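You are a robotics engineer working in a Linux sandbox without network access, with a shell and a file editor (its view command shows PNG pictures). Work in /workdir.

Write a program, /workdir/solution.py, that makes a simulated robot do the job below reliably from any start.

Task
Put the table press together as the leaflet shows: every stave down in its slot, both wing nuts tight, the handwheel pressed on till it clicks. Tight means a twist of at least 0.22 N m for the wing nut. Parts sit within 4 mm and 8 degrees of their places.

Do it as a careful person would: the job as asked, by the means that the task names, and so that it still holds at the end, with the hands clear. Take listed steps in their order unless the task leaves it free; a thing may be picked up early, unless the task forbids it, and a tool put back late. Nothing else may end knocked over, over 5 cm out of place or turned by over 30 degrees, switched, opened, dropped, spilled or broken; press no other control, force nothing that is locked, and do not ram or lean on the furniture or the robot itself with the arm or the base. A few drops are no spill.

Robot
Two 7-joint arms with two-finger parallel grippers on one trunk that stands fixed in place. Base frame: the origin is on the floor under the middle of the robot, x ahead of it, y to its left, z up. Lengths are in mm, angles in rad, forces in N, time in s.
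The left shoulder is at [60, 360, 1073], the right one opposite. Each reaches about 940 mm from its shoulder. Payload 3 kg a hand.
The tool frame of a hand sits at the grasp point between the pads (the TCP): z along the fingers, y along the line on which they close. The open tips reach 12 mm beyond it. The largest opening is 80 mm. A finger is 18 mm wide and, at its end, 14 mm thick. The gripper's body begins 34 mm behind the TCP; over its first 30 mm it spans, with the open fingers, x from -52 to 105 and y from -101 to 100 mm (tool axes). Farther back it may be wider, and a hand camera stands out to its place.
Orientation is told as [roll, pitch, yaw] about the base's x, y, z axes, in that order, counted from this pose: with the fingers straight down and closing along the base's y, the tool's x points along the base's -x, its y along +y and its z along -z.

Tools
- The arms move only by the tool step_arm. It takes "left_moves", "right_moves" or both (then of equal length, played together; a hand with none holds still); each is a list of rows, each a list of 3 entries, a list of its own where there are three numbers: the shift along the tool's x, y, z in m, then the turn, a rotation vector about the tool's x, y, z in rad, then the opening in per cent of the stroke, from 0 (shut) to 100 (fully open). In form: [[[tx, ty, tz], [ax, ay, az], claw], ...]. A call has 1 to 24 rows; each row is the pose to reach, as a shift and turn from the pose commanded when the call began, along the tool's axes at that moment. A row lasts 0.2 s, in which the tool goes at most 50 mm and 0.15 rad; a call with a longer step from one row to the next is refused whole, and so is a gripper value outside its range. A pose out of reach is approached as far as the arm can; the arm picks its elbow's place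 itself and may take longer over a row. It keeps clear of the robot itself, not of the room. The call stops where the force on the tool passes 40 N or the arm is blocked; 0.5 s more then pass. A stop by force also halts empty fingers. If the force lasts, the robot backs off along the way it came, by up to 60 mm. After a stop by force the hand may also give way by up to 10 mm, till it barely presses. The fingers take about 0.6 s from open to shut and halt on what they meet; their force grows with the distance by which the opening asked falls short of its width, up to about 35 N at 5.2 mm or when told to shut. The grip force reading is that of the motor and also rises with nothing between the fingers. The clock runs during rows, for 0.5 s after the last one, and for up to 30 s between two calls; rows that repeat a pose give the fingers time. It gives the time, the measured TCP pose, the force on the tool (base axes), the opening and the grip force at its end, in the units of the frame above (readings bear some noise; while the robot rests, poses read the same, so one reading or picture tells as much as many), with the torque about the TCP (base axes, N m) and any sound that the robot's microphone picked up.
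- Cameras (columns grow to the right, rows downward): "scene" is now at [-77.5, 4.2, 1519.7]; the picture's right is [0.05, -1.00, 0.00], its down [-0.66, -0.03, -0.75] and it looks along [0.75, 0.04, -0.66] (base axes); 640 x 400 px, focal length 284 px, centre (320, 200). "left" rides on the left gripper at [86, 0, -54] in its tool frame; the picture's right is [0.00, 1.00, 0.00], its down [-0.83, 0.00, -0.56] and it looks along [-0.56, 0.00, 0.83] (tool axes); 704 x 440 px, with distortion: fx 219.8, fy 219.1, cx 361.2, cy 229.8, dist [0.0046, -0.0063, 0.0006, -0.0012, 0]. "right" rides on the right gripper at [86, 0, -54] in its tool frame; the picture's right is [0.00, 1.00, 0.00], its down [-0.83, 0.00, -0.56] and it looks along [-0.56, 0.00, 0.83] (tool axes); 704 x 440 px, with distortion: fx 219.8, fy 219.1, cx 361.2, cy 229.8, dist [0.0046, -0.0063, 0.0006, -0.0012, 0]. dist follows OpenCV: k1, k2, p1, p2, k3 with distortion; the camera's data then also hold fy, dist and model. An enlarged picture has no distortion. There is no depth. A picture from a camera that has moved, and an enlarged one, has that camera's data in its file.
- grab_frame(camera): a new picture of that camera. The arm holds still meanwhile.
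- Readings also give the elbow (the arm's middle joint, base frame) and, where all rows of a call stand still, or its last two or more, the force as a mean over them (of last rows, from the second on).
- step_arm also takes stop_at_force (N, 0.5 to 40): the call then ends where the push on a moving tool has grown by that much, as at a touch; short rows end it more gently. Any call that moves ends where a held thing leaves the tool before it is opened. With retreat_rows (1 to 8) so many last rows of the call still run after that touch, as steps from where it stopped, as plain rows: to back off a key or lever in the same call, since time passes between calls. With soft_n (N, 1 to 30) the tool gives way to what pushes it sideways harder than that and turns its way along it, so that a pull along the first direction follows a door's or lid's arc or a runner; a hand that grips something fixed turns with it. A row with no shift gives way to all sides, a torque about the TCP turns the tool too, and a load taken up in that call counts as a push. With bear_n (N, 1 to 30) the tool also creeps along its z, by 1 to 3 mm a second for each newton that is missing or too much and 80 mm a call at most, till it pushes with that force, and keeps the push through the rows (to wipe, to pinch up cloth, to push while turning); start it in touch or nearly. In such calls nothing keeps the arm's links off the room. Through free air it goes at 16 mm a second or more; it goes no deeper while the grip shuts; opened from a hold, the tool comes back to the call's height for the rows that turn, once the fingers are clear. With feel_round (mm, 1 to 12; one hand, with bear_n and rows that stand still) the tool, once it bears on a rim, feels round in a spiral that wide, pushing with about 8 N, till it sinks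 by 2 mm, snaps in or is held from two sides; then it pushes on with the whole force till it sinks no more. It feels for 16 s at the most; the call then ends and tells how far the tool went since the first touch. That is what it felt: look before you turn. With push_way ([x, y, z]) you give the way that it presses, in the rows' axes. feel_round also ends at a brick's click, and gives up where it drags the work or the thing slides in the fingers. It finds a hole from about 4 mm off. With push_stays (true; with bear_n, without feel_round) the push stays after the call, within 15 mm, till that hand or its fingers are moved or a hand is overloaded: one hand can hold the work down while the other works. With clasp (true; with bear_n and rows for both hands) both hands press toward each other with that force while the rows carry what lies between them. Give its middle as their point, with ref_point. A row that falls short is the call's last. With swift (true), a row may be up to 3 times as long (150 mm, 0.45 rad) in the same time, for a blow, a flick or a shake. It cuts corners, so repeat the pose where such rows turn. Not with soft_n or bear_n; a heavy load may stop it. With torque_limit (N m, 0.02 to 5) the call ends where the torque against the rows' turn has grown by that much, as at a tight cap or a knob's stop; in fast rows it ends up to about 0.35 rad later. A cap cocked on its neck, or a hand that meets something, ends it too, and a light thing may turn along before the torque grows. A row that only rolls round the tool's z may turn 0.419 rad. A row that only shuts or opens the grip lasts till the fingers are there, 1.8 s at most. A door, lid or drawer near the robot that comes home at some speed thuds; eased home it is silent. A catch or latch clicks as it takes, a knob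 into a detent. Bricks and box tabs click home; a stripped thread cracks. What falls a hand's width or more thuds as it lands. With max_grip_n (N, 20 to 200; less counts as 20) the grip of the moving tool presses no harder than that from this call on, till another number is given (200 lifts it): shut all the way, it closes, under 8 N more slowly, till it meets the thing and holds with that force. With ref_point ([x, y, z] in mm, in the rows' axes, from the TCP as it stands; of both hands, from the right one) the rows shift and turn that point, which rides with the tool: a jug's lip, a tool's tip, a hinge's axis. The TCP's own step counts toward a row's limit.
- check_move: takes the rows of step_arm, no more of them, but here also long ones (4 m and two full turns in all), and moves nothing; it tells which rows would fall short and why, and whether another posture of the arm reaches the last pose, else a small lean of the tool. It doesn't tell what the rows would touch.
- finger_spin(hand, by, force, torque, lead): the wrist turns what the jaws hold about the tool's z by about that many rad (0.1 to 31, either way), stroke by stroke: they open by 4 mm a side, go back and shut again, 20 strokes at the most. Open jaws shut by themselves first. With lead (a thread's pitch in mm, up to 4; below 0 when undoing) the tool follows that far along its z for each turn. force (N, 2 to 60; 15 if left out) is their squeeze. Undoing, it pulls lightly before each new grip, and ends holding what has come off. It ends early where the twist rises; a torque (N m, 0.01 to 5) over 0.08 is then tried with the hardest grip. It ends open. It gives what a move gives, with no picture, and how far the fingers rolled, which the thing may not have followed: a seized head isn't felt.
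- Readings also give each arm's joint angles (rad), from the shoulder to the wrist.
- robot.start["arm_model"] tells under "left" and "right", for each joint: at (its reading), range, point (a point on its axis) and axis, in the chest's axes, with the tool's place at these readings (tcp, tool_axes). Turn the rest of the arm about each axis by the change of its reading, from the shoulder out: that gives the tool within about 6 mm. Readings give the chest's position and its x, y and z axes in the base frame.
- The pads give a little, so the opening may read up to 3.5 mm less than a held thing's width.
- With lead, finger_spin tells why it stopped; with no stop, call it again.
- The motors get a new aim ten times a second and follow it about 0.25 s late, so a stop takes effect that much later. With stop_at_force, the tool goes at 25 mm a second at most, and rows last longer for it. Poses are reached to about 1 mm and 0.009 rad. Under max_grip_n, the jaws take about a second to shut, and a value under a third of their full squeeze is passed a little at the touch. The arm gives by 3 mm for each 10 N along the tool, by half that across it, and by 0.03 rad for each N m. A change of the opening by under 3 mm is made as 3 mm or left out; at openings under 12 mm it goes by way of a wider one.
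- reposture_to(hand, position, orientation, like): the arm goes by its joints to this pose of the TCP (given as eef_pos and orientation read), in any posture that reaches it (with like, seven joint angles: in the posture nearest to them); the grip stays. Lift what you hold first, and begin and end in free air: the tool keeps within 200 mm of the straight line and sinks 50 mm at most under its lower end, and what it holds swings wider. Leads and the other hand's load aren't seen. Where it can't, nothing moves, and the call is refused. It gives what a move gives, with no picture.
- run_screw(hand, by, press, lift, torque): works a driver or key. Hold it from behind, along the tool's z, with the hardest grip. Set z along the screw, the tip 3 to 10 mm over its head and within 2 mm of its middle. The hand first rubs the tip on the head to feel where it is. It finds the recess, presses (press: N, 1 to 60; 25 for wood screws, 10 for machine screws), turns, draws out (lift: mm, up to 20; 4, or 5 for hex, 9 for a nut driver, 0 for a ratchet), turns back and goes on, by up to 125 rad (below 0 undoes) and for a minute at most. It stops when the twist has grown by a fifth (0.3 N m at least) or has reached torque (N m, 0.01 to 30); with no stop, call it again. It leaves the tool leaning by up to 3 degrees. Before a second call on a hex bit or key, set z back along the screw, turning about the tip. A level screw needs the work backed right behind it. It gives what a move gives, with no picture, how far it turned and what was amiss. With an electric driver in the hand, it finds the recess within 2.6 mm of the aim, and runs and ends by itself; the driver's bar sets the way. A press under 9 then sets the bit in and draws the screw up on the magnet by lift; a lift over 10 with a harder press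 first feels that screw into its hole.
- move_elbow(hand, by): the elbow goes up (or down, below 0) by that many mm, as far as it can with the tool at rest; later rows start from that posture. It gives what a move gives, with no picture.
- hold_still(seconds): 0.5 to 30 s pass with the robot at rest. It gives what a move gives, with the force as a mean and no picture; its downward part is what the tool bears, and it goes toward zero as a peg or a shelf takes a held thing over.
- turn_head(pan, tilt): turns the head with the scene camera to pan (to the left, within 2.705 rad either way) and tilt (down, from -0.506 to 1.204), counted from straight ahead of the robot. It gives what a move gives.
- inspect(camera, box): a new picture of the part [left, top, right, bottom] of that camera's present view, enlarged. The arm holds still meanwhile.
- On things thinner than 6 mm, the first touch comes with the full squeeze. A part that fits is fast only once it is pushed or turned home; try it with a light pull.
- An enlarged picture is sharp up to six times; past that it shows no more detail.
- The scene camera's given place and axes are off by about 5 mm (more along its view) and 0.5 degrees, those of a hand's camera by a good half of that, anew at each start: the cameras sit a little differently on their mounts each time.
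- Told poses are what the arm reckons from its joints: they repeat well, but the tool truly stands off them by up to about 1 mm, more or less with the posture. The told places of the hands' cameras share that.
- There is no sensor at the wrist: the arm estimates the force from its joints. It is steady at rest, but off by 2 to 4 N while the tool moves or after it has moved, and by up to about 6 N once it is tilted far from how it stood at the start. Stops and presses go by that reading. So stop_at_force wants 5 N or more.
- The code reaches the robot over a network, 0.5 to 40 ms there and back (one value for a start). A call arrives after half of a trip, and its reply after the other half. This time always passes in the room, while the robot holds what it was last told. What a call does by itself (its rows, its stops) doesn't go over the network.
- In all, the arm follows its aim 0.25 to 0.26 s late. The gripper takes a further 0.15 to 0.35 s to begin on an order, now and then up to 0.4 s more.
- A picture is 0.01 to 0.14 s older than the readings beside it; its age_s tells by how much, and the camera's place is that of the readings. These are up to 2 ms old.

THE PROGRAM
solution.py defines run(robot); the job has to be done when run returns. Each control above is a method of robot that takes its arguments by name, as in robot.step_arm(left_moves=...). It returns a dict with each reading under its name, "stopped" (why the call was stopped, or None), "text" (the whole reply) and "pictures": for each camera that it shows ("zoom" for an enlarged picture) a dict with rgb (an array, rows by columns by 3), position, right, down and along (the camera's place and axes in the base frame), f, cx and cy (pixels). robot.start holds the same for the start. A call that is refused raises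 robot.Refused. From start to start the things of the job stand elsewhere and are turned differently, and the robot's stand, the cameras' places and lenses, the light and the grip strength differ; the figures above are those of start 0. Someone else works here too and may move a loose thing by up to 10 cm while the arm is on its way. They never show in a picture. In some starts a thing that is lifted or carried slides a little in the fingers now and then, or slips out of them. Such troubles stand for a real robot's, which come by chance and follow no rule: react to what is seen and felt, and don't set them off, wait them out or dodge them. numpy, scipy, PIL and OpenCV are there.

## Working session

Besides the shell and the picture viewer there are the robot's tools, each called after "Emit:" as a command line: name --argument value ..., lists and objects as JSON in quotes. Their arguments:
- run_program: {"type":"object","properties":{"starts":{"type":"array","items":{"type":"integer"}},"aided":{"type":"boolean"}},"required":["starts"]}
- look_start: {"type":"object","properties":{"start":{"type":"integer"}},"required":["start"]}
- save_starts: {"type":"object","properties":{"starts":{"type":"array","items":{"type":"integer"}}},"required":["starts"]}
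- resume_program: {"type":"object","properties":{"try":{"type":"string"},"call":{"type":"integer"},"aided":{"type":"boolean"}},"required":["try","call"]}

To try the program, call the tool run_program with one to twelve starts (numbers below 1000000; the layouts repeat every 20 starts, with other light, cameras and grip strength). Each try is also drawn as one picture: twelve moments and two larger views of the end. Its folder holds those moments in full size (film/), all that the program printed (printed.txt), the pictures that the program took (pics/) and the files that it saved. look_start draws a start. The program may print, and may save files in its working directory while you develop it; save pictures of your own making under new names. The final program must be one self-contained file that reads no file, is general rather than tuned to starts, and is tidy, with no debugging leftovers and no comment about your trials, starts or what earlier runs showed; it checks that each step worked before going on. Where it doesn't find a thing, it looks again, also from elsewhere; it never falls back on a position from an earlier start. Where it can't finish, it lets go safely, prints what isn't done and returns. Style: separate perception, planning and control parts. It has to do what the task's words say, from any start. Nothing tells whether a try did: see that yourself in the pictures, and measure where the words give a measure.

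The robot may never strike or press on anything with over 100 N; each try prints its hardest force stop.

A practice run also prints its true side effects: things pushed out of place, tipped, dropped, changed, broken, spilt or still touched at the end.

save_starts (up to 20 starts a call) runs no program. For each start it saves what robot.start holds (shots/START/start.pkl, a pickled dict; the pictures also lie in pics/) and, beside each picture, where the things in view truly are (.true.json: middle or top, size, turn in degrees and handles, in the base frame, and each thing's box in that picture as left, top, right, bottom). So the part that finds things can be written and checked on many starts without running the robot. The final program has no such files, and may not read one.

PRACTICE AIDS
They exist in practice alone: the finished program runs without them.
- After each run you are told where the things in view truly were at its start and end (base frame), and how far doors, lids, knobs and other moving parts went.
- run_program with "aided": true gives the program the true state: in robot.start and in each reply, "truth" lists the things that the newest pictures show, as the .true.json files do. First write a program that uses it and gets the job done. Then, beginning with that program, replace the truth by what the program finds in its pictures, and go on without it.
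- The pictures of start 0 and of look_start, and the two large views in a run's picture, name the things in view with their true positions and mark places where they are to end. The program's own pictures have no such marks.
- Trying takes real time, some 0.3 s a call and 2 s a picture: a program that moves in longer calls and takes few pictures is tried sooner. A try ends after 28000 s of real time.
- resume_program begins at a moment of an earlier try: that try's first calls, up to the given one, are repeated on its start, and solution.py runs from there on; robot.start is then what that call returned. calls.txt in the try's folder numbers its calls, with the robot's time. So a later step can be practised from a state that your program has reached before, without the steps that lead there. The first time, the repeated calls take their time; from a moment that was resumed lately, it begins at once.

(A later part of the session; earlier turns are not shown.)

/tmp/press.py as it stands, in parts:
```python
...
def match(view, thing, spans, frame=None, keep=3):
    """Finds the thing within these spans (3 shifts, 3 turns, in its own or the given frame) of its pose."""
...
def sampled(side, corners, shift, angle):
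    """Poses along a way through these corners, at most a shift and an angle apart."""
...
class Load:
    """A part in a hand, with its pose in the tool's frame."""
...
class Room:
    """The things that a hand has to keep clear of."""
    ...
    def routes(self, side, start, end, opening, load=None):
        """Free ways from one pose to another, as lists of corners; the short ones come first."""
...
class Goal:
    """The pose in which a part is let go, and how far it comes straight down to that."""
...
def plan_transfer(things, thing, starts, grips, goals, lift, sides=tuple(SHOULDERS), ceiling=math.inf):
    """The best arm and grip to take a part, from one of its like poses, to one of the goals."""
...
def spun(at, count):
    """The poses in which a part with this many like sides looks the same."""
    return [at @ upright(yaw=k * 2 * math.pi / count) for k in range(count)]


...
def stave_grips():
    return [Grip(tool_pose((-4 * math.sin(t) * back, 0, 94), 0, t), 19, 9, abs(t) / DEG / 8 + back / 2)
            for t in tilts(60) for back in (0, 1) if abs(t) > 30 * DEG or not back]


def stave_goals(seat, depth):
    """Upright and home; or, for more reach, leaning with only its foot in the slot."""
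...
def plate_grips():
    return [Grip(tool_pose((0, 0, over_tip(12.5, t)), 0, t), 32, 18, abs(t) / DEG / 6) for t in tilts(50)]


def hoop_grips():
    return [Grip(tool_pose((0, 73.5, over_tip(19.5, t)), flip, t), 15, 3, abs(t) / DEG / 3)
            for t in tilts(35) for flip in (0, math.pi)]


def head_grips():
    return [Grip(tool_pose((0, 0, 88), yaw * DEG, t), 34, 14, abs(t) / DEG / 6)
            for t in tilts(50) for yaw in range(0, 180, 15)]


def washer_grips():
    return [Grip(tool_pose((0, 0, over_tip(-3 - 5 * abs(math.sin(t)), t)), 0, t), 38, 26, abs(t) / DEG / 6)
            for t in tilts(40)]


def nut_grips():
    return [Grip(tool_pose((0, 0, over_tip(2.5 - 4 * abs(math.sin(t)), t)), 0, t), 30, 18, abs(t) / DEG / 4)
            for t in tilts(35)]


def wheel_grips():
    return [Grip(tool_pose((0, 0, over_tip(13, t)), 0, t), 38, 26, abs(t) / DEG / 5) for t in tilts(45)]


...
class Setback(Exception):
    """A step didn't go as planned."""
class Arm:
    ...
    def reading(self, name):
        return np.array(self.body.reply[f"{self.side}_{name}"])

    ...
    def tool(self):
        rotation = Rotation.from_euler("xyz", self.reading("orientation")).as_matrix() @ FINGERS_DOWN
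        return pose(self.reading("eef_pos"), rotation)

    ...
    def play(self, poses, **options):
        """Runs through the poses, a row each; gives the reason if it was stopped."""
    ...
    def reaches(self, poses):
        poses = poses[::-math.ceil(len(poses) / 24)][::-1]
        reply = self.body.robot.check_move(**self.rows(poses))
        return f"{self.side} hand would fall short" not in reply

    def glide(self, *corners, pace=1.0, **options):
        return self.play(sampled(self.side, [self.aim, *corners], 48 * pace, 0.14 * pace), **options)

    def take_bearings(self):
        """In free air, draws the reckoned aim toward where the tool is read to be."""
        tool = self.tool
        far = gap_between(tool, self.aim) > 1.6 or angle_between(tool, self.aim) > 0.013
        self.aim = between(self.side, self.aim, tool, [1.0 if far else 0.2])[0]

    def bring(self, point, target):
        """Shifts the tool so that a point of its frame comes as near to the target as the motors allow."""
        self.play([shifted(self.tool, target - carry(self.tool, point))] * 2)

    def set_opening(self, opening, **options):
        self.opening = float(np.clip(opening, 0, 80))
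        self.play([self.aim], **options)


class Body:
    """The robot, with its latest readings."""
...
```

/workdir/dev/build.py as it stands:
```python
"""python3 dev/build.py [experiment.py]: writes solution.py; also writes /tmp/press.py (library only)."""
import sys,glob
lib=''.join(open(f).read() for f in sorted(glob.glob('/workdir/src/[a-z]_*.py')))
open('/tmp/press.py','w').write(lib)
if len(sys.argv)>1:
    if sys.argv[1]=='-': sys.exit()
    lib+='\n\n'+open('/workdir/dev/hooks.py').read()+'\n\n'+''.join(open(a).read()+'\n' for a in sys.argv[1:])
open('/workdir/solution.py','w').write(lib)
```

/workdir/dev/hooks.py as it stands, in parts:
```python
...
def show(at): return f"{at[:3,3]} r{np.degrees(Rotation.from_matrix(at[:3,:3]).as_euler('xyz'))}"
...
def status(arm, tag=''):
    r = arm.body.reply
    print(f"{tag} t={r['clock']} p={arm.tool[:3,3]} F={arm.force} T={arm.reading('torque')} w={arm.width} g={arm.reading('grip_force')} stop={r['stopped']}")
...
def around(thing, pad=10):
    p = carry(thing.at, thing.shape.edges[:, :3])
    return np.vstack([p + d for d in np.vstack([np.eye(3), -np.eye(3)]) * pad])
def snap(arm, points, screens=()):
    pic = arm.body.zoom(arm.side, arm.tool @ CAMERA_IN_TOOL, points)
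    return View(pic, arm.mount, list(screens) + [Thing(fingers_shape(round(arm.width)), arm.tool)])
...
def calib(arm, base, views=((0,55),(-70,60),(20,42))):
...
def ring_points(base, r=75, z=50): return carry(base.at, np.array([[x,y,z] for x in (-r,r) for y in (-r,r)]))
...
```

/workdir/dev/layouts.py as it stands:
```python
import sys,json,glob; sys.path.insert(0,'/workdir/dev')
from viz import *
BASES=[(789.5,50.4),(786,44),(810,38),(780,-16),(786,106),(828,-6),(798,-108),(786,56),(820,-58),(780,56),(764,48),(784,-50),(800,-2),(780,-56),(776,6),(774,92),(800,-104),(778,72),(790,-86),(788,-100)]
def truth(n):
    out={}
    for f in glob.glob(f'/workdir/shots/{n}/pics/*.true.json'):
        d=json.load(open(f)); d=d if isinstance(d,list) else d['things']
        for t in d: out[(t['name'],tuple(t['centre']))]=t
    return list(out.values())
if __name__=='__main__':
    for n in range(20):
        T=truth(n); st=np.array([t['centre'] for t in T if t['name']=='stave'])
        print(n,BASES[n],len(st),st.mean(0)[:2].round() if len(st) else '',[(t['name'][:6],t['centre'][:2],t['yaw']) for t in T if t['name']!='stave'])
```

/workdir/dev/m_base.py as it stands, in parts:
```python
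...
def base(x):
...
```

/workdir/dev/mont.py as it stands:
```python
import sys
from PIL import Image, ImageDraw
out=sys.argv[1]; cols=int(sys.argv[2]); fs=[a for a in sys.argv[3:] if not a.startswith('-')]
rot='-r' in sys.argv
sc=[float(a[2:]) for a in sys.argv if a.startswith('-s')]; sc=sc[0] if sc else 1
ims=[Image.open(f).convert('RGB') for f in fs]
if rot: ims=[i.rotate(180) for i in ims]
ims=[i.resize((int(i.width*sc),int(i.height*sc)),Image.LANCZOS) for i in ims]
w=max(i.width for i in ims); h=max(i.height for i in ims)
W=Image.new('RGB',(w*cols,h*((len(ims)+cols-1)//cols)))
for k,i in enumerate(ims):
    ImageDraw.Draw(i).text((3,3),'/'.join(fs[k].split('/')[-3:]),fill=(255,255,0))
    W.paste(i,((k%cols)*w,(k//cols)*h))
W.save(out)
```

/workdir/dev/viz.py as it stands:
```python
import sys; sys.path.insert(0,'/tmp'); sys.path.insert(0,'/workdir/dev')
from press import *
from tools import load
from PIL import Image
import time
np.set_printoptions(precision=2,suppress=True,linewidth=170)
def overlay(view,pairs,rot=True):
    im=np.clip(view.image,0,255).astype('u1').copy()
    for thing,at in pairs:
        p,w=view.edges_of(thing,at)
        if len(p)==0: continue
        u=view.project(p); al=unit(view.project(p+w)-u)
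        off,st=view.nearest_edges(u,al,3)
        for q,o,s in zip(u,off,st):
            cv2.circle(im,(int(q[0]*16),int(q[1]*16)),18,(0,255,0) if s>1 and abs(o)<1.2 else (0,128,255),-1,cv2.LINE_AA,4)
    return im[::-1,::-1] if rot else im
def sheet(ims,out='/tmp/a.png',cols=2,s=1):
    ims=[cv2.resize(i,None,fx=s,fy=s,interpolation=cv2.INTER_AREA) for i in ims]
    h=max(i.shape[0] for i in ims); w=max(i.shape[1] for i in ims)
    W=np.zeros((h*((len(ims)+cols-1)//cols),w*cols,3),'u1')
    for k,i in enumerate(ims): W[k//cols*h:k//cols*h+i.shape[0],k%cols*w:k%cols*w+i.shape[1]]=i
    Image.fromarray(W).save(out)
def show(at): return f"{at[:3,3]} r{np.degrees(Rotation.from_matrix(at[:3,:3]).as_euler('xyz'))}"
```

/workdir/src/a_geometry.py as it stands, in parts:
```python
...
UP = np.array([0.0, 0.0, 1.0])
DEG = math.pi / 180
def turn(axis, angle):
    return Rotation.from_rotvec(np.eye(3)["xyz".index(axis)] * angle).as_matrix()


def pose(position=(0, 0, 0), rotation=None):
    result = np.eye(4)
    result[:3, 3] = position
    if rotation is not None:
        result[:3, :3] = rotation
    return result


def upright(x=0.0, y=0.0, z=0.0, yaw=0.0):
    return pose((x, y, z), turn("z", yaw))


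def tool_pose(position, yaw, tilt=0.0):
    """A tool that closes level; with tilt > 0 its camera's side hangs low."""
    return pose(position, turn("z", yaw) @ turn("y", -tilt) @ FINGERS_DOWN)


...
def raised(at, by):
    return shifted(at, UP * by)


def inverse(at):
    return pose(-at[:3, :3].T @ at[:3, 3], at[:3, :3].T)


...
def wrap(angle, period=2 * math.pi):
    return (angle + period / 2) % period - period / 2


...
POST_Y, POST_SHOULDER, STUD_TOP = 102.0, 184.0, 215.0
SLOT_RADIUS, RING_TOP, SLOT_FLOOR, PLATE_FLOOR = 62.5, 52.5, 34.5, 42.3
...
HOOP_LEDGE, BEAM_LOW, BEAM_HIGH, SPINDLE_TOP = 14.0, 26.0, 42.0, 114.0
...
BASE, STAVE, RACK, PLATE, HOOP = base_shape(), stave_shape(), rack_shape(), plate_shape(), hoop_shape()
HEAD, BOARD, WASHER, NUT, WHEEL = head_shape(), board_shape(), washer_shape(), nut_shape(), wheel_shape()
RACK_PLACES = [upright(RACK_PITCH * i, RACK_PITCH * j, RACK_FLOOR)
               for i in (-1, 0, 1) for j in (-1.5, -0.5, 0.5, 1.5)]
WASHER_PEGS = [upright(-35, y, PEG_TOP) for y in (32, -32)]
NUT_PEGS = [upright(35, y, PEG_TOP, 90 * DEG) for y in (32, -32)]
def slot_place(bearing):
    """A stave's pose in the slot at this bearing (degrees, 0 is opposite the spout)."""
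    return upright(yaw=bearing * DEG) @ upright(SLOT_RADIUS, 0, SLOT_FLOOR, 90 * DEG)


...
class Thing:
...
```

```bash
cd /workdir; cat >> dev/layouts.py <<'EOF'
def layout(n):
    T=truth(n); g=lambda nm:[t for t in T if t['name']==nm]
    st=g('stave'); c=np.mean([t['centre'] for t in st],0); yaw=wrap((st[0]['yaw']+90)*DEG,math.pi)
    w={}
    w['base']=Thing(BASE,upright(*BASES[n],740)); w['rack']=Thing(RACK,upright(c[0],c[1],740,yaw))
    w['staves']=[Thing(STAVE,w['rack'].at@p) for p in RACK_PLACES]
    w['plate']=Thing(PLATE,upright(*g('strainer plate')[0]['centre'][:2],740)); w['hoop']=Thing(HOOP,upright(*g('hoop')[0]['centre'][:2],740))
    h=g('press head')[0]; w['head']=Thing(HEAD,upright(*h['centre'][:2],740,(h['yaw']+90)*DEG))
    a=g('washer')[0]; yaw=(a['yaw']+90)*DEG
    w['board']=Thing(BOARD,upright(*a['centre'][:2],740,yaw)@upright(35,-32))
    w['washers']=[Thing(WASHER,w['board'].at@p) for p in WASHER_PEGS]; w['nuts']=[Thing(NUT,w['board'].at@p) for p in NUT_PEGS]
    w['wheel']=Thing(WHEEL,upright(BASES[n][0]-150,BASES[n][1]-20,740))
    return w
def allthings(w): return [t for v in w.values() for t in (v if isinstance(v,list) else [v])]
EOF
cat > /tmp/t4.py <<'EOF'
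import sys; sys.path.insert(0,'/workdir/dev')
from layouts import *
def d(t):
    if t is None: return 'NONE'
    return f"{t.side[0]}{np.degrees(math.acos(-t.grip.tool[2,2])):.0f}/{t.goal.lean/DEG:.0f}({t.cost:.0f})"
for n in map(int,sys.argv[1:]):
    t0=time.time(); w=layout(n); things=allthings(w); B=w['base'].at; out=[]
    def do(name,th,starts,grips,goals,lift,final):
        t=plan_transfer(things,th,starts,grips,goals,lift); out.append(name+':'+d(t)); th.at=final
    at=B@upright(z=PLATE_FLOOR); do('plate',w['plate'],spun(w['plate'].at,24),plate_grips(),[Goal(a,60) for a in spun(at,36)],40,at)
    left=list(w['staves'])
    for b in (0,30,-30,60,-60,-90,90,120,-120,150,-150,180):
        best=None
        for st in left[:4]:
            t=plan_transfer(things,st,spun(st.at,2),stave_grips(),stave_goals(B@slot_place(b),18),115,ceiling=best.cost-1 if best else math.inf)
            best=t or best
        out.append(f'{b}:'+d(best)); st=best.thing if best else left[0]; st.at=B@slot_place(b); left.remove(st)
    at=B@upright(z=SLOT_FLOOR+100-HOOP_LEDGE); do('hoop',w['hoop'],spun(w['hoop'].at,24),hoop_grips(),[Goal(a,60) for a in spun(at,36)],50,at)
    at=B@upright(z=POST_SHOULDER-BEAM_LOW); do('head',w['head'],spun(w['head'].at,2),head_grips(),[Goal(a,60) for a in spun(at,2)],60,at)
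    for k,y in enumerate((102,-102)):
        at=B@upright(0,y,200); do('wash',w['washers'][k],spun(w['washers'][k].at,12),washer_grips(),[Goal(a,40) for a in spun(raised(at,6),24)],40,at)
    for k,y in enumerate((102,-102)):
        at=B@upright(0,y,214); do('nut',w['nuts'][k],spun(w['nuts'][k].at,2),nut_grips(),[Goal(a,30) for a in spun(at,24)],40,at)
    at=B@upright(z=258); do('wheel',w['wheel'],spun(w['wheel'].at,12),wheel_grips(),[Goal(a,30) for a in spun(at,24)],40,at)
    print(n,' '.join(out),f'{time.time()-t0:.0f}s',flush=True)
EOF
export OMP_NUM_THREADS=1 OPENBLAS_NUM_THREADS=1; (python3 /tmp/t4.py 0 1 2 3 4 5 6 7 8 9 > /tmp/o1 & python3 /tmp/t4.py 10 11 12 13 14 15 16 17 18 19 > /tmp/o2; wait); cat /tmp/o1 /tmp/o2
```

```text
0 plate:NONE 0:l10/12(23) 30:l5/27(31) -30:l0/27(25) 60:l5/0(10) -60:l5/27(25) -90:l60/0(32) 90:l60/0(31) 120:l0/0(7) -120:l5/0(11) 150:l0/0(9) -150:l0/0(8) 180:l0/0(6) hoop:l0/0(10) head:r30/0(11) wash:l35/0(24) wash:r15/0(16) nut:r35/0(24) nut:r5/0(10) wheel:l10/0(9) 25s
1 plate:NONE 0:l10/12(23) 30:l5/27(31) -30:l0/27(25) 60:l5/0(10) -60:l5/18(25) -90:l60/0(32) 90:l60/0(31) 120:l0/0(7) -120:l5/0(11) 150:l0/0(9) -150:l0/0(8) 180:l0/0(6) hoop:l0/0(12) head:r35/0(10) wash:l15/0(17) wash:r15/0(16) nut:l35/0(19) nut:r5/0(10) wheel:l10/0(9) 19s
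2 plate:l10/0(10) 0:l20/15(31) 30:l5/27(35) -30:l0/27(28) 60:l10/27(26) -60:l5/27(27) -90:l60/0(32) 90:l60/0(32) 120:l0/0(7) -120:l10/0(12) 150:l0/0(9) -150:l5/0(9) 180:l0/0(6) hoop:l0/0(10) head:r25/0(8) wash:l15/0(17) wash:r20/0(18) nut:l20/0(17) nut:r10/0(11) wheel:l15/0(10) 23s
3 plate:l10/0(9) 0:r20/12(25) 30:r10/27(27) -30:l0/27(27) 60:l10/24(26) -60:l5/27(26) -90:l60/0(31) 90:l60/0(31) 120:l0/0(7) -120:l10/0(11) 150:l0/0(9) -150:l5/0(7) 180:l20/0(12) hoop:l0/0(10) head:r15/0(7) wash:r25/0(24) wash:r0/0(15) nut:r20/0(15) nut:r0/0(8) wheel:r10/0(9) 42s
4 plate:NONE 0:l10/9(19) 30:l5/27(30) -30:l0/15(23) 60:l0/0(8) -60:l0/12(22) -90:l60/0(32) 90:l60/0(32) 120:l0/0(7) -120:l0/0(11) 150:l0/0(9) -150:l0/0(8) 180:l0/0(6) hoop:l0/0(11) head:r35/0(11) wash:NONE wash:r20/0(18) nut:NONE nut:r10/0(12) wheel:l5/0(8) 26s
5 plate:NONE 0:r20/27(38) 30:r5/27(35) -30:l0/27(34) 60:l15/27(39) -60:l10/27(32) -90:r60/0(32) 90:l60/0(32) 120:l10/0(10) -120:l20/0(14) 150:l0/0(12) -150:l15/0(12) 180:l10/0(9) hoop:l15/0(16) head:r35/0(11) wash:l40/0(30) wash:r25/0(20) nut:NONE nut:r10/0(11) wheel:r25/0(12) 33s
6 plate:NONE 0:r10/9(21) 30:r0/18(24) -30:r5/27(31) 60:r5/12(22) -60:r5/0(11) -90:r60/0(31) 90:l60/0(31) 120:r0/0(9) -120:r5/0(10) 150:r5/0(10) -150:r10/0(9) 180:NONE hoop:l15/0(18) head:r15/0(6) wash:r15/0(21) wash:r5/0(15) nut:r15/0(12) nut:r0/0(8) wheel:r5/0(8) 46s
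7 plate:l5/0(7) 0:l15/9(22) 30:l5/27(31) -30:l0/27(25) 60:l5/0(9) -60:l5/15(25) -90:r60/0(32) 90:l60/0(32) 120:l0/0(7) -120:l0/0(10) 150:l0/0(9) -150:l0/0(8) 180:l0/0(6) hoop:l0/0(9) head:r25/0(8) wash:l15/0(17) wash:r15/0(16) nut:l35/0(19) nut:r5/0(10) wheel:l10/0(9) 42s
8 plate:l50/0(22) 0:r20/15(32) 30:r0/27(29) -30:r5/27(36) 60:r10/27(29) -60:r10/27(30) -90:r60/0(30) 90:l60/0(31) 120:l20/0(12) -120:r10/0(11) 150:r20/0(15) -150:l20/0(14) 180:l20/0(11) hoop:l0/0(14) head:r45/0(14) wash:r25/0(27) wash:r15/0(16) nut:r35/0(18) nut:r5/0(9) wheel:r15/0(10) 40s
9 plate:l5/0(6) 0:l10/12(21) 30:l5/27(31) -30:l0/18(24) 60:l5/0(9) -60:l5/15(24) -90:l60/0(31) 90:l60/0(31) 120:l0/0(6) -120:l0/0(10) 150:l0/0(7) -150:l25/0(17) 180:NONE hoop:l0/0(11) head:r25/0(9) wash:l35/0(24) wash:r15/0(16) nut:r30/0(23) nut:r5/0(9) wheel:l5/0(9) 48s
10 plate:l5/0(6) 0:l10/9(19) 30:l5/27(30) -30:l0/15(23) 60:l0/0(7) -60:l0/12(23) -90:l60/0(32) 90:l60/0(32) 120:l0/0(7) -120:l0/0(10) 150:l0/0(9) -150:l0/0(8) 180:l0/0(6) hoop:l0/0(9) head:r20/0(7) wash:l20/0(18) wash:r5/0(15) nut:r25/0(18) nut:r0/0(8) wheel:l5/0(8) 29s
11 plate:l15/0(15) 0:r15/9(22) 30:r5/27(26) -30:l0/27(30) 60:r5/15(25) -60:r10/24(29) -90:r60/0(29) 90:l60/0(31) 120:l0/0(8) -120:l15/0(13) 150:l0/0(9) -150:l10/0(9) 180:l20/0(15) hoop:l0/0(11) head:r15/0(6) wash:r25/0(23) wash:r0/0(15) nut:r15/0(14) nut:r0/0(8) wheel:r10/0(8) 46s
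12 plate:l10/0(12) 0:r15/15(33) 30:r5/27(30) -30:l0/27(29) 60:l10/27(28) -60:l10/27(29) -90:r60/0(31) 90:l60/0(31) 120:l0/0(8) -120:l20/0(13) 150:l0/0(9) -150:l5/0(10) 180:l0/0(7) hoop:l0/0(10) head:NONE wash:r30/0(28) wash:r15/0(16) nut:r25/0(21) nut:r5/0(9) wheel:r20/0(10) 39s
13 plate:l15/0(15) 0:r10/12(21) 30:r0/18(25) -30:l0/27(30) 60:r5/15(25) -60:l5/27(29) -90:r60/0(31) 90:l60/0(31) 120:l0/0(8) -120:r15/0(13) 150:l0/0(9) -150:l10/0(11) 180:l0/0(7) hoop:l25/0(19) head:r40/0(11) wash:r20/0(22) wash:r0/0(15) nut:r15/0(13) nut:r0/0(8) wheel:r5/0(8) 47s
14 plate:l5/0(7) 0:l20/12(25) 30:r10/27(29) -30:l0/27(25) 60:l5/0(11) -60:l5/27(26) -90:l60/0(32) 90:l60/0(31) 120:l0/0(7) -120:l5/0(11) 150:l0/0(9) -150:l0/0(8) 180:l0/0(6) hoop:l0/0(9) head:r20/0(8) wash:r25/0(24) wash:r5/0(15) nut:r20/0(17) nut:r0/0(8) wheel:r15/0(9) 36s
15 plate:l0/0(5) 0:l5/9(18) 30:l5/27(30) -30:l0/12(22) 60:l0/0(7) -60:l0/12(22) -90:l60/0(32) 90:l60/0(32) 120:l0/0(7) -120:l0/0(10) 150:l0/0(9) -150:l0/0(8) 180:l0/0(5) hoop:l0/0(10) head:r30/0(9) wash:l5/0(16) wash:r15/0(16) nut:l10/0(13) nut:r5/0(10) wheel:l0/0(7) 29s
16 plate:l50/0(25) 0:r15/9(22) 30:r0/18(24) -30:r5/27(31) 60:r5/15(23) -60:r5/0(11) -90:r60/0(32) 90:l60/0(31) 120:r20/0(11) -120:r0/0(8) 150:r0/0(9) -150:r10/0(12) 180:r20/0(12) hoop:l15/0(16) head:NONE wash:r20/0(21) wash:r0/0(15) nut:r15/0(13) nut:r0/0(8) wheel:r10/0(8) 47s
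17 plate:l5/0(7) 0:l10/9(20) 30:l5/27(30) -30:l0/15(24) 60:l5/0(8) -60:l0/12(23) -90:l60/0(31) 90:l60/0(31) 120:l0/0(7) -120:l0/0(10) 150:l0/0(9) -150:l0/0(8) 180:l0/0(6) hoop:l0/0(12) head:NONE wash:NONE wash:r15/0(16) nut:NONE nut:r5/0(10) wheel:l5/0(8) 29s
18 plate:l50/0(22) 0:r10/12(21) 30:r0/18(25) -30:r5/27(32) 60:r5/12(25) -60:r5/0(15) -90:r60/0(29) 90:l60/0(31) 120:l10/0(11) -120:r15/0(13) 150:r20/0(15) -150:l15/0(13) 180:l10/0(10) hoop:l0/0(13) head:NONE wash:r15/0(22) wash:r5/0(15) nut:r15/0(12) nut:r0/0(8) wheel:r5/0(8) 43s
19 plate:l50/0(23) 0:r10/9(20) 30:r0/15(23) -30:r5/27(32) 60:r0/12(23) -60:r5/0(11) -90:r60/0(30) 90:r60/0(31) 120:l20/0(11) -120:r0/0(8) 150:r10/0(12) -150:l20/0(13) 180:l15/0(10) hoop:l0/0(12) head:r10/0(5) wash:r15/0(20) wash:r0/0(15) nut:r10/0(12) nut:r0/0(8) wheel:r5/0(8) 42s
```

```bash
cd /workdir; cat > dev/x4lib.py <<'EOF'
def world0():
    w = {}
    w['base'] = Thing(BASE, upright(790, 50.7, 741)); w['rack'] = Thing(RACK, upright(680.3, 350, 740.7, 5.4*DEG))
    w['staves'] = [Thing(STAVE, w['rack'].at @ p) for p in RACK_PLACES]
    w['plate'] = Thing(PLATE, upright(911, 445, 741)); w['hoop'] = Thing(HOOP, upright(866, 246, 741))
    w['head'] = Thing(HEAD, upright(886, -135, 741, -13*DEG))
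    w['board'] = Thing(BOARD, upright(644, -273, 741, 13*DEG) @ upright(35, -32))
    w['washers'] = [Thing(WASHER, w['board'].at @ p) for p in WASHER_PEGS]; w['nuts'] = [Thing(NUT, w['board'].at @ p) for p in NUT_PEGS]
    w['wheel'] = Thing(WHEEL, upright(657.9, 26.2, 741))
    return w
def allthings(w): return [t for v in w.values() for t in (v if isinstance(v, list) else [v])]
PARK = {'left': tool_pose((420, 470, 1120), 0), 'right': tool_pose((420, -470, 1120), 0)}
def travel(arm, things, end, load=None):
    room = Room([t for t in things if not load or t is not load.thing])
    for corners in room.routes(arm.side, arm.aim, end, max(arm.opening, arm.width), load):
        if arm.reaches(sampled(arm.side, [arm.aim, *corners], 48, .14)):
            s = arm.glide(*corners)
            if s: status(arm, 'STOP'); raise Setback(s)
            arm.take_bearings(); return
    raise Setback('no route')
def take(body, things, t, lift):
    arm = body.arms[t.side]; grasp = t.start @ t.grip.tool; arm.opening = t.grip.opening
    travel(arm, things, raised(grasp, lift))
    v = snap(arm, around(t.thing, 15), things)
    m = match(v, t.thing, (6, 6, 2, .01, .01, .1 if t.thing.shape in (HEAD, NUT, WHEEL) else .01)); print('found', show(m.at), m.support, m.count, m.doubt)
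    grasp = m.at @ inverse(t.thing.at) @ grasp
    arm.glide(raised(grasp, lift * .7)); s = arm.glide(grasp, pace=.1, stop_at_force=12); status(arm, 'down')
    arm.set_opening(0); status(arm, 'grip')
    arm.glide(raised(grasp, 15), pace=.15); arm.glide(raised(grasp, lift), pace=.5); status(arm, 'lift')
    load = Load(t.thing, inverse(t.grip.tool)); check_load(arm, things, load)
    return arm, load
def check_load(arm, things, load, v=None):
    load.thing.at = arm.tool @ load.grip
    v = v or snap(arm, around(load.thing, 10), things)
    m = match(v, load.thing, (3, 1, 3, .03, .08, .08 if load.thing.shape in (HEAD, NUT) else .01), arm.tool)
    print('held', show(inverse(load.thing.at) @ m.at), m.support, m.count, m.doubt)
    load.grip = inverse(arm.tool) @ m.at; load.thing.at = m.at
def lower(arm, load, goal, mouth, depth, force=8):
    T = goal @ inverse(load.grip); p = load.grip[:3, 3]
    arm.glide(raised(T, mouth + 4), pace=.3); arm.bring(p, goal[:3, 3] + UP * (mouth + 3))
    print('above', show(inverse(goal) @ arm.tool @ load.grip))
    top = arm.tool
    arm.glide(raised(top, -depth - 3), pace=.035, stop_at_force=force); status(arm, 'lowered')
    print('now', show(inverse(goal) @ arm.tool @ load.grip))
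EOF
cat > dev/x4.py <<'EOF'
def run(robot):
    body = Body(robot); L, R = body.arms['left'], body.arms['right']
    w = world0(); things = allthings(w); base = w['base']
    L.mount, BL, _, RA = pickle.load(open('/workdir/runs/010_start0/state.pkl', 'rb'))
    base.at = calib(R, base, ((0,55),(70,60),(-20,42)))
    at = base.at @ upright(z=POST_SHOULDER - BEAM_LOW)
    t = plan_transfer(things, w['head'], spun(w['head'].at, 2), head_grips(), [Goal(a, 50) for a in spun(at, 2)], 60, ('right',))
    print(show(t.grip.tool), t.cost)
    arm, load = take(body, things, t, 60)
    rel = inverse(base.at) @ t.goal.at
    travel(arm, things, raised(t.goal.at, 45) @ inverse(load.grip), load)
    load.thing.at = arm.tool @ load.grip
    v = snap(arm, np.vstack([around(load.thing, 10), ring_points(base)]), things); check_load(arm, things, load, v)
    m = match(v, base, (2,2,2,.01,.01,.01)); print('base', show(m.at), m.support, m.count, m.doubt)
    pickle.dump((L.mount, R.mount, BL, base.at), open('state.pkl', 'wb'))
    lower(arm, load, base.at @ rel, 31, 36)
    arm.set_opening(t.grip.opening); arm.glide(raised(arm.aim, 50), pace=.5); w['head'].at = base.at @ rel
    v = snap(arm, around(w['head'], 10), things); m = match(v, w['head'], (2,2,8,.03,.03,.03)); print('head', show(inverse(base.at) @ m.at), m.support, m.count)
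    at = base.at @ upright(0, -POST_Y, 200)
    t = plan_transfer(things, w['washers'][1], spun(w['washers'][1].at, 12), washer_grips(), [Goal(a, 40) for a in spun(raised(at, 6), 24)], 40, ('right',))
    print(show(t.grip.tool), t.cost)
    arm, load = take(body, things, t, 40)
    travel(arm, things, raised(t.goal.at, 20) @ inverse(load.grip), load)
    load.thing.at = arm.tool @ load.grip
    v = snap(arm, around(load.thing, 35), things); check_load(arm, things, load, v)
    lower(arm, load, t.goal.at, 9, 9)
    arm.set_opening(t.grip.opening); arm.glide(raised(arm.aim, 40), pace=.5); load.thing.at = at
    v = snap(arm, around(load.thing, 20), things); m = match(v, load.thing, (2,2,8,.03,.03,.01)); print('washer', show(inverse(base.at) @ m.at), m.support, m.count)
    at = base.at @ upright(0, -POST_Y, 215)
    t = plan_transfer(things, w['nuts'][1], spun(w['nuts'][1].at, 2), nut_grips(), [Goal(a, 30) for a in spun(at, 24)], 40, ('right',))
    print(show(t.grip.tool), t.cost, show(t.goal.at))
    arm, load = take(body, things, t, 40)
    travel(arm, things, raised(t.goal.at, 12) @ inverse(load.grip), load)
    load.thing.at = arm.tool @ load.grip
    v = snap(arm, around(load.thing, 25), things); check_load(arm, things, load, v)
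    pickle.dump((L.mount, R.mount, BL, base.at, load.grip, w['head'].at), open('state.pkl', 'wb'))
    lower(arm, load, t.goal.at, 0, 12, 6)
    snap(arm, around(load.thing, 15))
EOF
python3 dev/build.py dev/x4lib.py dev/x4.py
```

```text
(no output)
```

Emit:
run_program --starts '[0]'

```text
start 0: the program ran to its end; ended at 73 s after 61 calls; force stops 0; side effects: torchietto nut is still touched; picture: runs/012_start0/film.png
truly, at the start (base frame, mm): strainer plate middle [911.0, 445.0, 754.0], turned 148.0 degrees; hoop middle [866.0, 246.0, 755.0], turned 92.0 degrees; press head middle [886.0, -135.0, 797.0], turned -103.0 degrees; stave middle [628.0, 414.0, 798.0], turned -85.0 degrees; stave middle [632.0, 368.0, 798.0], turned -85.0 degrees; stave middle [637.0, 322.0, 798.0], turned -85.0 degrees; stave middle [641.0, 276.0, 798.0], turned -85.0 degrees; stave middle [674.0, 418.0, 798.0], turned -85.0 degrees; stave middle [678.0, 372.0, 798.0], turned -85.0 degrees; stave middle [682.0, 326.0, 798.0], turned -85.0 degrees; stave middle [687.0, 281.0, 798.0], turned -85.0 degrees; stave middle [719.0, 422.0, 798.0], turned -85.0 degrees; stave middle [724.0, 377.0, 798.0], turned -85.0 degrees; stave middle [728.0, 331.0, 798.0], turned -85.0 degrees; stave middle [733.0, 285.0, 798.0], turned -85.0 degrees; washer middle [644.0, -273.0, 762.0], turned -77.0 degrees
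truly, at the end (base frame, mm): strainer plate middle [911.0, 445.0, 754.0], turned 148.0 degrees; hoop middle [866.0, 246.0, 755.0], turned 92.0 degrees; press head middle [790.0, 51.0, 971.0], turned -90.0 degrees; stave middle [628.0, 414.0, 798.0], turned -85.0 degrees; stave middle [632.0, 368.0, 798.0], turned -85.0 degrees; stave middle [637.0, 322.0, 798.0], turned -85.0 degrees; stave middle [641.0, 276.0, 798.0], turned -85.0 degrees; stave middle [674.0, 418.0, 798.0], turned -85.0 degrees; stave middle [678.0, 372.0, 798.0], turned -85.0 degrees; stave middle [682.0, 326.0, 798.0], turned -85.0 degrees; stave middle [687.0, 281.0, 798.0], turned -85.0 degrees; stave middle [719.0, 422.0, 798.0], turned -85.0 degrees; stave middle [724.0, 377.0, 798.0], turned -85.0 degrees; stave middle [728.0, 331.0, 798.0], turned -85.0 degrees; stave middle [733.0, 285.0, 798.0], turned -85.0 degrees; washer middle [644.0, -273.0, 762.0], turned -77.0 degrees
7   51.4 1002.8] F=[-1.   0.  -1.2] T=[-0.15 -0.03 -0.02] w=13.8 g=35.5 stop=stopped in row 15 (right hand): the force on the tool changed by as much as was asked; the commanded pose now lies on the row's line, as far along as the tool got
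now [-0.27  0.67 15.55] r[ 0.21 -0.06  0.31]
head [  1.35   0.56 169.47] r[-0.83  0.15 -0.16] 0.47782354271051924 116
[0.   0.   9.63] r[180.  15. 180.] 16.420590277738896
found [ 657.29 -335.57  761.01] r[ 0.   -0.04 13.  ] 0.8926637213829643 65 [0.28 0.04 0.24 0.   0.   0.  ]
down t=42.9 p=[ 658.5 -335.1  770.3] F=[-0.8  0.1  1.8] T=[0.03 0.02 0.06] w=37.8 g=0.2 stop=None
grip t=44.0 p=[ 658.4 -335.6  770.2] F=[-0.6 -0.3  1.3] T=[0.03 0.   0.12] w=24.8 g=35.2 stop=None
lift t=46.2 p=[ 658.1 -335.8  810.3] F=[-0.6 -0.6  1.5] T=[ 0.06  0.04 -0.02] w=24.8 g=35.0 stop=None
held [-1.32  0.    0.55] r[-0.75 -0.18 -0.18] 0.9621648912497831 52 [0.4  0.05 0.31 0.   0.   0.  ]
held [0.27 0.28 0.25] r[-0.13  0.11 -0.03] 0.9453126012383919 50 [0.85 0.14 0.64 0.01 0.01 0.  ]
above [ 0.43 -0.02 13.79] r[-0.3   0.23  0.02]
lowered t=54.0 p=[789.7 -50.4 970.3] F=[0.  1.9 3.3] T=[-0.35 -0.06  0.12] w=24.8 g=35.3 stop=stopped in row 5 (right hand): the force on the tool changed by as much as was asked; the commanded pose now lies on the row's line, as far along as the tool got
now [ 0.13  0.   13.89] r[-0.18  0.23  0.05]
washer [   0.03 -101.08  209.18] r[-0.34 -0.18  0.  ] 0.500176935952329 65
[ 0.    0.   14.89] r[180.   5. 180.] 10.056691028066393 [789.32 -51.63 956.59] r[ 0.   -0.04 30.1 ]
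found [ 726.46 -320.29  761.18] r[  0.11  -0.05 102.93] 0.8870957569402846 106 [0.41 0.06 0.43 0.   0.   0.  ]
down t=61.8 p=[ 727.3 -319.4  775.2] F=[-2.1 -1.2  1. ] T=[ 0.   -0.17  0.1 ] w=29.8 g=0.0 stop=None
grip t=63.0 p=[ 727.2 -319.6  775.2] F=[-2.2 -1.3  1.2] T=[ 0.06 -0.14  0.09] w=17.1 g=34.8 stop=None
lift t=65.1 p=[ 727.4 -320.   815.4] F=[-1.9  0.   0.8] T=[-0.14 -0.28 -0.06] w=17.1 g=34.7 stop=None
held [-0.77  0.36  0.82] r[ 0.78  0.19 -0.14] 0.9321023228724491 86 [0.5  0.05 0.38 0.01 0.01 0.  ]
held [-0.36  0.03  0.45] r[ 0.05 -0.25 -0.64] 0.9228924502651343 86 [0.72 0.07 0.53 0.01 0.02 0.  ]
above [1.16 0.22 4.68] r[ 0.26 -0.12 -0.22]
lowered t=72.8 p=[791.4 -50.5 975. ] F=[-1.6  1.1  3.4] T=[-0.11 -0.08  0.  ] w=17.1 g=34.7 stop=stopped in row 4 (right hand): the force on the tool changed by as much as was asked; the commanded pose now lies on the row's line, as far along as the tool got
now [1.22 0.17 4.78] r[ 0.26 -0.   -0.22]
```

```bash
cd /workdir; D=$(ls -d runs/*|tail -1); head -22 $D/printed.txt | cut -c1-210; python3 dev/mont.py /tmp/a.png 4 -r -s0.56 $(ls $D/pics/*zoom.png | tail -n +4)
```

```text
calib right [789.27  50.46 741.63] r[ 0.02 -0.03  0.1 ] [-1.12  1.35  1.63] r[0.08 0.12 0.13]
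[ 0.  0. 88.] r[-180.   30. -120.] 10.58201643240433
found [ 885.06 -134.65  741.15] r[  0.02   0.   -12.82] 0.9089057620969228 124 [0.2  0.32 0.34 0.   0.   0.  ]
down t=17.8 p=[ 884.9 -133.1  828.7] F=[-0.7  1.9  3.8] T=[-0.44  0.05  0.  ] w=34.4 g=0.0 stop=None
grip t=18.9 p=[ 884.8 -133.1  828.7] F=[-2.4  1.5  4. ] T=[-0.45  0.    0.  ] w=13.8 g=34.9 stop=None
lift t=21.2 p=[ 885.1 -133.5  888.5] F=[-0.8  0.4 -2.4] T=[-0.18  0.01  0.08] w=13.8 g=35.0 stop=None
held [ 0.13  0.11 -0.27] r[ 0.39 -0.49  0.47] 0.8013928087869429 121 [0.61 0.21 0.57 0.   0.01 0.01]
held [-0.86 -0.62  0.66] r[-0.28  0.34 -0.22] 0.8748256110924474 119 [0.36 0.2  0.37 0.   0.01 0.  ]
base [789.45  50.15 741.46] r[ 0.04 -0.01  0.08] 0.9416276250889782 105 [0.32 0.41 0.6  0.   0.   0.  ]
above [ 0.24  0.28 33.45] r[ 0.21 -0.06  0.31]
lowered t=32.7 p=[ 789.7   51.4 1002.8] F=[-1.   0.  -1.2] T=[-0.15 -0.03 -0.02] w=13.8 g=35.5 stop=stopped in row 15 (right hand): the force on the tool changed by as much as was asked; the commanded pose now 
now [-0.27  0.67 15.55] r[ 0.21 -0.06  0.31]
head [  1.35   0.56 169.47] r[-0.83  0.15 -0.16] 0.47782354271051924 116
[0.   0.   9.63] r[180.  15. 180.] 16.420590277738896
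found [ 657.29 -335.57  761.01] r[ 0.   -0.04 13.  ] 0.8926637213829643 65 [0.28 0.04 0.24 0.   0.   0.  ]
down t=42.9 p=[ 658.5 -335.1  770.3] F=[-0.8  0.1  1.8] T=[0.03 0.02 0.06] w=37.8 g=0.2 stop=None
grip t=44.0 p=[ 658.4 -335.6  770.2] F=[-0.6 -0.3  1.3] T=[0.03 0.   0.12] w=24.8 g=35.2 stop=None
lift t=46.2 p=[ 658.1 -335.8  810.3] F=[-0.6 -0.6  1.5] T=[ 0.06  0.04 -0.02] w=24.8 g=35.0 stop=None
held [-1.32  0.    0.55] r[-0.75 -0.18 -0.18] 0.9621648912497831 52 [0.4  0.05 0.31 0.   0.   0.  ]
held [0.27 0.28 0.25] r[-0.13  0.11 -0.03] 0.9453126012383919 50 [0.85 0.14 0.64 0.01 0.01 0.  ]
above [ 0.43 -0.02 13.79] r[-0.3   0.23  0.02]
lowered t=54.0 p=[789.7 -50.4 970.3] F=[0.  1.9 3.3] T=[-0.35 -0.06  0.12] w=24.8 g=35.3 stop=stopped in row 5 (right hand): the force on the tool changed by as much as was asked; the commanded pose now lies on
```

View /tmp/a.png

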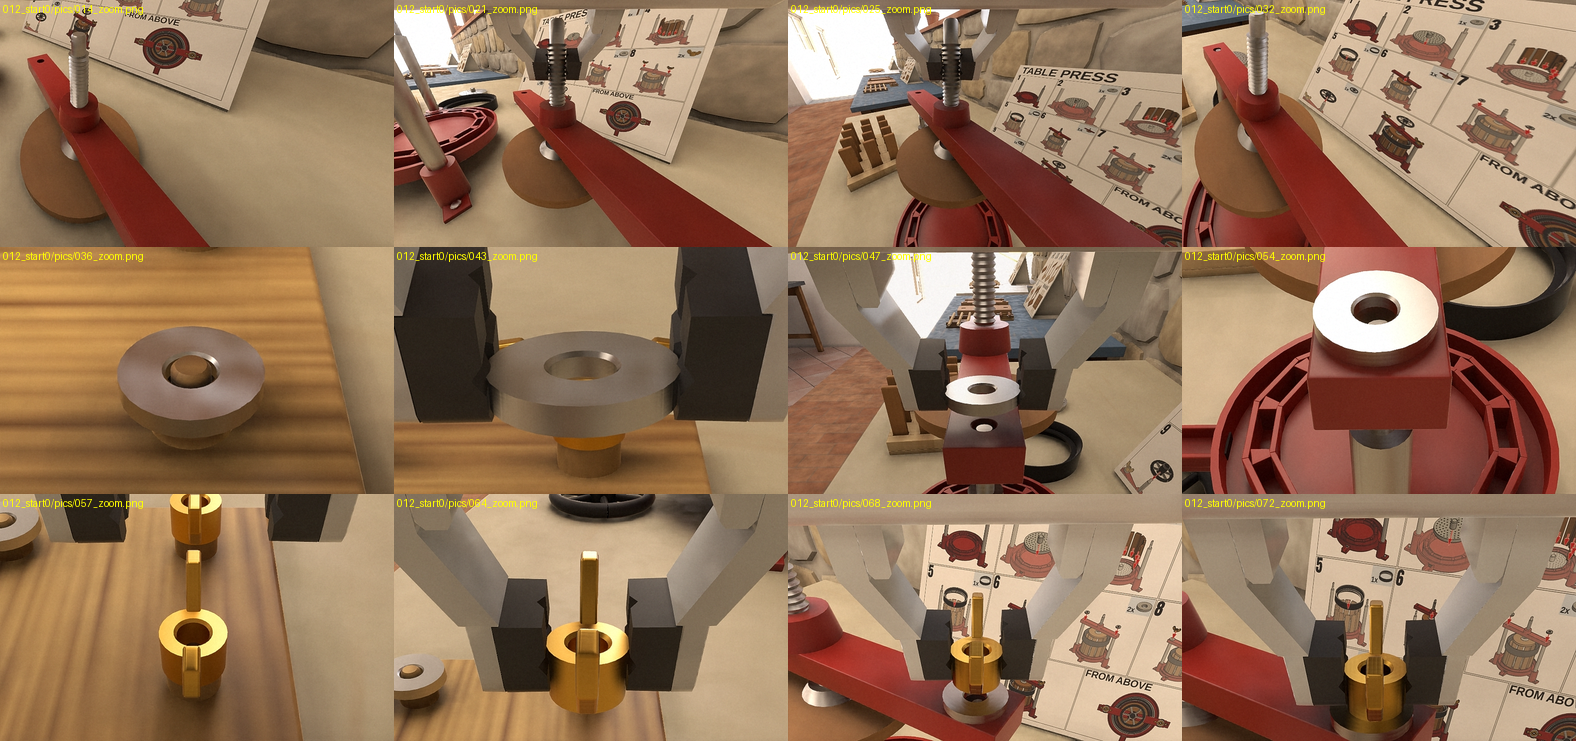

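```bash
cd /workdir; sed -n 24,32p runs/012_start0/calls.txt; cat >> dev/hooks.py <<'EOF'
def resumed(robot, start=0):
    body = Body(robot)
    body.lenses = pickle.load(open(f'/workdir/shots/{start}/start.pkl', 'rb'))['pictures']
    for arm in body.arms.values(): arm.opening = 0 if arm.reading('grip_force') > 10 else arm.width
    return body
EOF
python3 - <<'EOF'
s=open('/workdir/dev/x4.py').read()
head='''def run(robot):
    body = resumed(robot); L, R = body.arms['left'], body.arms['right']
    w = world0(); things = allthings(w); base = w['base']
    L.mount, R.mount, BL, base.at, _, _ = pickle.load(open('/workdir/runs/012_start0/state.pkl', 'rb'))
    arm = R; top = arm.tool; z0 = top[2, 3]; status(arm)
    for amp in (1.0, 1.6, 2.2):
        rows = []
        for k in range(24):
            r = amp * math.sin(k * math.pi / 4 * 1.0); a = k * math.pi / 12
            rows.append(pose(top[:3,3] + (r*math.cos(a), r*math.sin(a), -2), turn('z', amp / 100 * math.sin(k * 1.1)) @ top[:3,:3]))
        arm.play(rows); status(arm, f'wiggle {amp}')
        if arm.tool[2, 3] < z0 - 1.5: break
    arm.glide(raised(top, -20), pace=.035, stop_at_force=10); status(arm, 'down')
    arm.set_opening(34); arm.glide(raised(arm.aim, 50), pace=.5); w['head'].at = base.at @ upright(z=158)
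'''
s=head+s[s.index("    v = snap(arm, around(w['head'], 10)"):]
open('/workdir/dev/x5.py','w').write(s)
EOF
python3 dev/build.py dev/x4lib.py dev/x5.py
```

```text
24 32.7 s step_arm
25 33.6 s step_arm
26 34.8 s step_arm
27 34.8 s inspect
28 35.7 s check_move
29 40.0 s step_arm
30 40.1 s inspect
31 41.1 s step_arm
32 42.9 s step_arm
```

Emit:
resume_program --try "012_start0" --call 24

```text
start 0: the program ran to its end; ended at 84 s after 39 calls; force stops 0; side effects: torchietto nut is still touched; picture: runs/013_start0/film.png
truly, at the start (base frame, mm): strainer plate middle [911.0, 445.0, 754.0], turned 148.0 degrees; hoop middle [866.0, 246.0, 755.0], turned 92.0 degrees; press head middle [886.0, -135.0, 797.0], turned -103.0 degrees; stave middle [628.0, 414.0, 798.0], turned -85.0 degrees; stave middle [632.0, 368.0, 798.0], turned -85.0 degrees; stave middle [637.0, 322.0, 798.0], turned -85.0 degrees; stave middle [641.0, 276.0, 798.0], turned -85.0 degrees; stave middle [674.0, 418.0, 798.0], turned -85.0 degrees; stave middle [678.0, 372.0, 798.0], turned -85.0 degrees; stave middle [682.0, 326.0, 798.0], turned -85.0 degrees; stave middle [687.0, 281.0, 798.0], turned -85.0 degrees; stave middle [719.0, 422.0, 798.0], turned -85.0 degrees; stave middle [724.0, 377.0, 798.0], turned -85.0 degrees; stave middle [728.0, 331.0, 798.0], turned -85.0 degrees; stave middle [733.0, 285.0, 798.0], turned -85.0 degrees; washer middle [644.0, -273.0, 762.0], turned -77.0 degrees
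truly, at the end (base frame, mm): strainer plate middle [911.0, 445.0, 754.0], turned 148.0 degrees; hoop middle [866.0, 246.0, 755.0], turned 92.0 degrees; press head middle [790.0, 51.0, 955.0], turned -90.0 degrees; stave middle [628.0, 414.0, 798.0], turned -85.0 degrees; stave middle [632.0, 368.0, 798.0], turned -85.0 degrees; stave middle [637.0, 322.0, 798.0], turned -85.0 degrees; stave middle [641.0, 276.0, 798.0], turned -85.0 degrees; stave middle [674.0, 418.0, 798.0], turned -85.0 degrees; stave middle [678.0, 372.0, 798.0], turned -85.0 degrees; stave middle [682.0, 326.0, 798.0], turned -85.0 degrees; stave middle [687.0, 281.0, 798.0], turned -85.0 degrees; stave middle [719.0, 422.0, 798.0], turned -85.0 degrees; stave middle [724.0, 377.0, 798.0], turned -85.0 degrees; stave middle [728.0, 331.0, 798.0], turned -85.0 degrees; stave middle [733.0, 285.0, 798.0], turned -85.0 degrees; washer middle [644.0, -273.0, 762.0], turned -77.0 degrees
.8   51.7 1003.1] F=[-1.   0.  -1.2] T=[-0.15 -0.03 -0.02] w=13.8 g=35.2 stop=stopped in row 15 (right hand): the force on the tool changed by as much as was asked; the commanded pose now lies on the row's line, as far along as the tool got
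wiggle 1.0 t=38.0 p=[ 789.9   51.1 1000.8] F=[-0.5 -2.7 -4.5] T=[-0.29 -0.01 -0.05] w=13.8 g=34.9 stop=None
down t=40.8 p=[789.8  51.5 986.8] F=[-1.6 -0.8  3.8] T=[-0.29 -0.02  0.18] w=13.8 g=35.3 stop=None
head [  0.18   0.38 157.62] r[-0.04  0.   -0.02] 0.8915422590399448 117
[0.   0.   9.63] r[180.  15. 180.] 16.420590277736334
found [ 657.5  -335.7   761.21] r[ 0.   -0.04 13.  ] 0.9171109263774424 65 [0.28 0.04 0.24 0.   0.   0.  ]
down t=52.0 p=[ 658.3 -335.5  770.1] F=[-1.2  0.1  2.6] T=[ 0.01 -0.17  0.1 ] w=37.8 g=0.1 stop=None
grip t=53.1 p=[ 658.4 -336.2  770.1] F=[-1.6  0.   2.6] T=[ 0.04 -0.15  0.08] w=24.8 g=35.4 stop=None
lift t=55.2 p=[ 657.8 -336.4  809.9] F=[-2.3  0.3  2.5] T=[-0.05 -0.21 -0.05] w=24.8 g=35.0 stop=None
held [-1.03 -0.12  1.1 ] r[-1.57 -0.25 -0.37] 0.9443090649078252 52 [0.39 0.05 0.3  0.   0.   0.  ]
held [0.55 0.51 0.05] r[-0.29 -0.07 -0.07] 0.9834862447666252 52 [0.81 0.13 0.61 0.01 0.01 0.  ]
above [-0.17 -0.21 11.95] r[ 0.1  -0.2   0.26]
lowered t=63.6 p=[790.4 -51.2 955.5] F=[-1.   0.5  1.9] T=[-0.14 -0.12  0.14] w=24.8 g=34.7 stop=None
now [-0.08 -0.4  -0.55] r[ 0.1  -0.2   0.26]
washer [   0.11 -101.78  199.39] r[ 0.06 -0.03 -0.  ] 1.0 41
[ 0.    0.   14.89] r[180.   5. 180.] 10.056691028066393 [789.32 -51.63 956.59] r[ 0.   -0.04 30.1 ]
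found [ 726.13 -320.7   761.46] r[ -0.25  -0.1  102.05] 0.9441073072431851 102 [0.4  0.07 0.42 0.   0.   0.  ]
down t=72.6 p=[ 726.3 -320.8  775.8] F=[-0.6 -0.4  1.3] T=[ 0.08 -0.01  0.15] w=29.8 g=0.0 stop=None
grip t=73.7 p=[ 726.4 -320.7  775.9] F=[-0.3 -0.3  1.4] T=[0.09 0.   0.16] w=17.1 g=35.0 stop=None
lift t=75.8 p=[ 725.9 -321.5  815.5] F=[-0.5  0.   0.5] T=[-0.07 -0.01  0.03] w=17.1 g=35.1 stop=None
held [0.05 0.06 0.83] r[-0.2   0.15  0.36] 0.9199473372511384 88 [0.48 0.04 0.36 0.01 0.01 0.  ]
held [-0.49 -0.09  0.23] r[-0.15 -0.24 -0.14] 0.9389292435563885 87 [0.73 0.06 0.54 0.01 0.02 0.  ]
above [ 0.3  -0.6   2.18] r[-0.07  0.08 -0.23]
lowered t=83.8 p=[789.5 -51.9 967.1] F=[-0.3  1.2  2.4] T=[-0.15 -0.03  0.14] w=17.1 g=34.7 stop=stopped in row 7 (right hand): the force on the tool changed by as much as was asked; the commanded pose now lies on the row's line, as far along as the tool got
now [-0.45 -0.29 -3.32] r[-0.07  0.08 -0.23]
```

```bash
cd /workdir; D=$(ls -d runs/*|tail -1); head -8 $D/printed.txt | cut -c1-170; tail -4 $D/calls.txt; python3 dev/mont.py /tmp/a.png 4 -r -s0.56 $(ls $D/pics/*zoom.png | tail -n 8)
```

```text
 t=32.7 p=[ 789.8   51.7 1003.1] F=[-1.   0.  -1.2] T=[-0.15 -0.03 -0.02] w=13.8 g=35.2 stop=stopped in row 15 (right hand): the force on the tool changed by as much as w
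wiggle 1.0 t=38.0 p=[ 789.9   51.1 1000.8] F=[-0.5 -2.7 -4.5] T=[-0.29 -0.01 -0.05] w=13.8 g=34.9 stop=None
down t=40.8 p=[789.8  51.5 986.8] F=[-1.6 -0.8  3.8] T=[-0.29 -0.02  0.18] w=13.8 g=35.3 stop=None
head [  0.18   0.38 157.62] r[-0.04  0.   -0.02] 0.8915422590399448 117
[0.   0.   9.63] r[180.  15. 180.] 16.420590277736334
found [ 657.5  -335.7   761.21] r[ 0.   -0.04 13.  ] 0.9171109263774424 65 [0.28 0.04 0.24 0.   0.   0.  ]
down t=52.0 p=[ 658.3 -335.5  770.1] F=[-1.2  0.1  2.6] T=[ 0.01 -0.17  0.1 ] w=37.8 g=0.1 stop=None
grip t=53.1 p=[ 658.4 -336.2  770.1] F=[-1.6  0.   2.6] T=[ 0.04 -0.15  0.08] w=24.8 g=35.4 stop=None
60 80.9 s step_arm
61 81.8 s step_arm
62 83.8 s step_arm
63 83.8 s inspect
```

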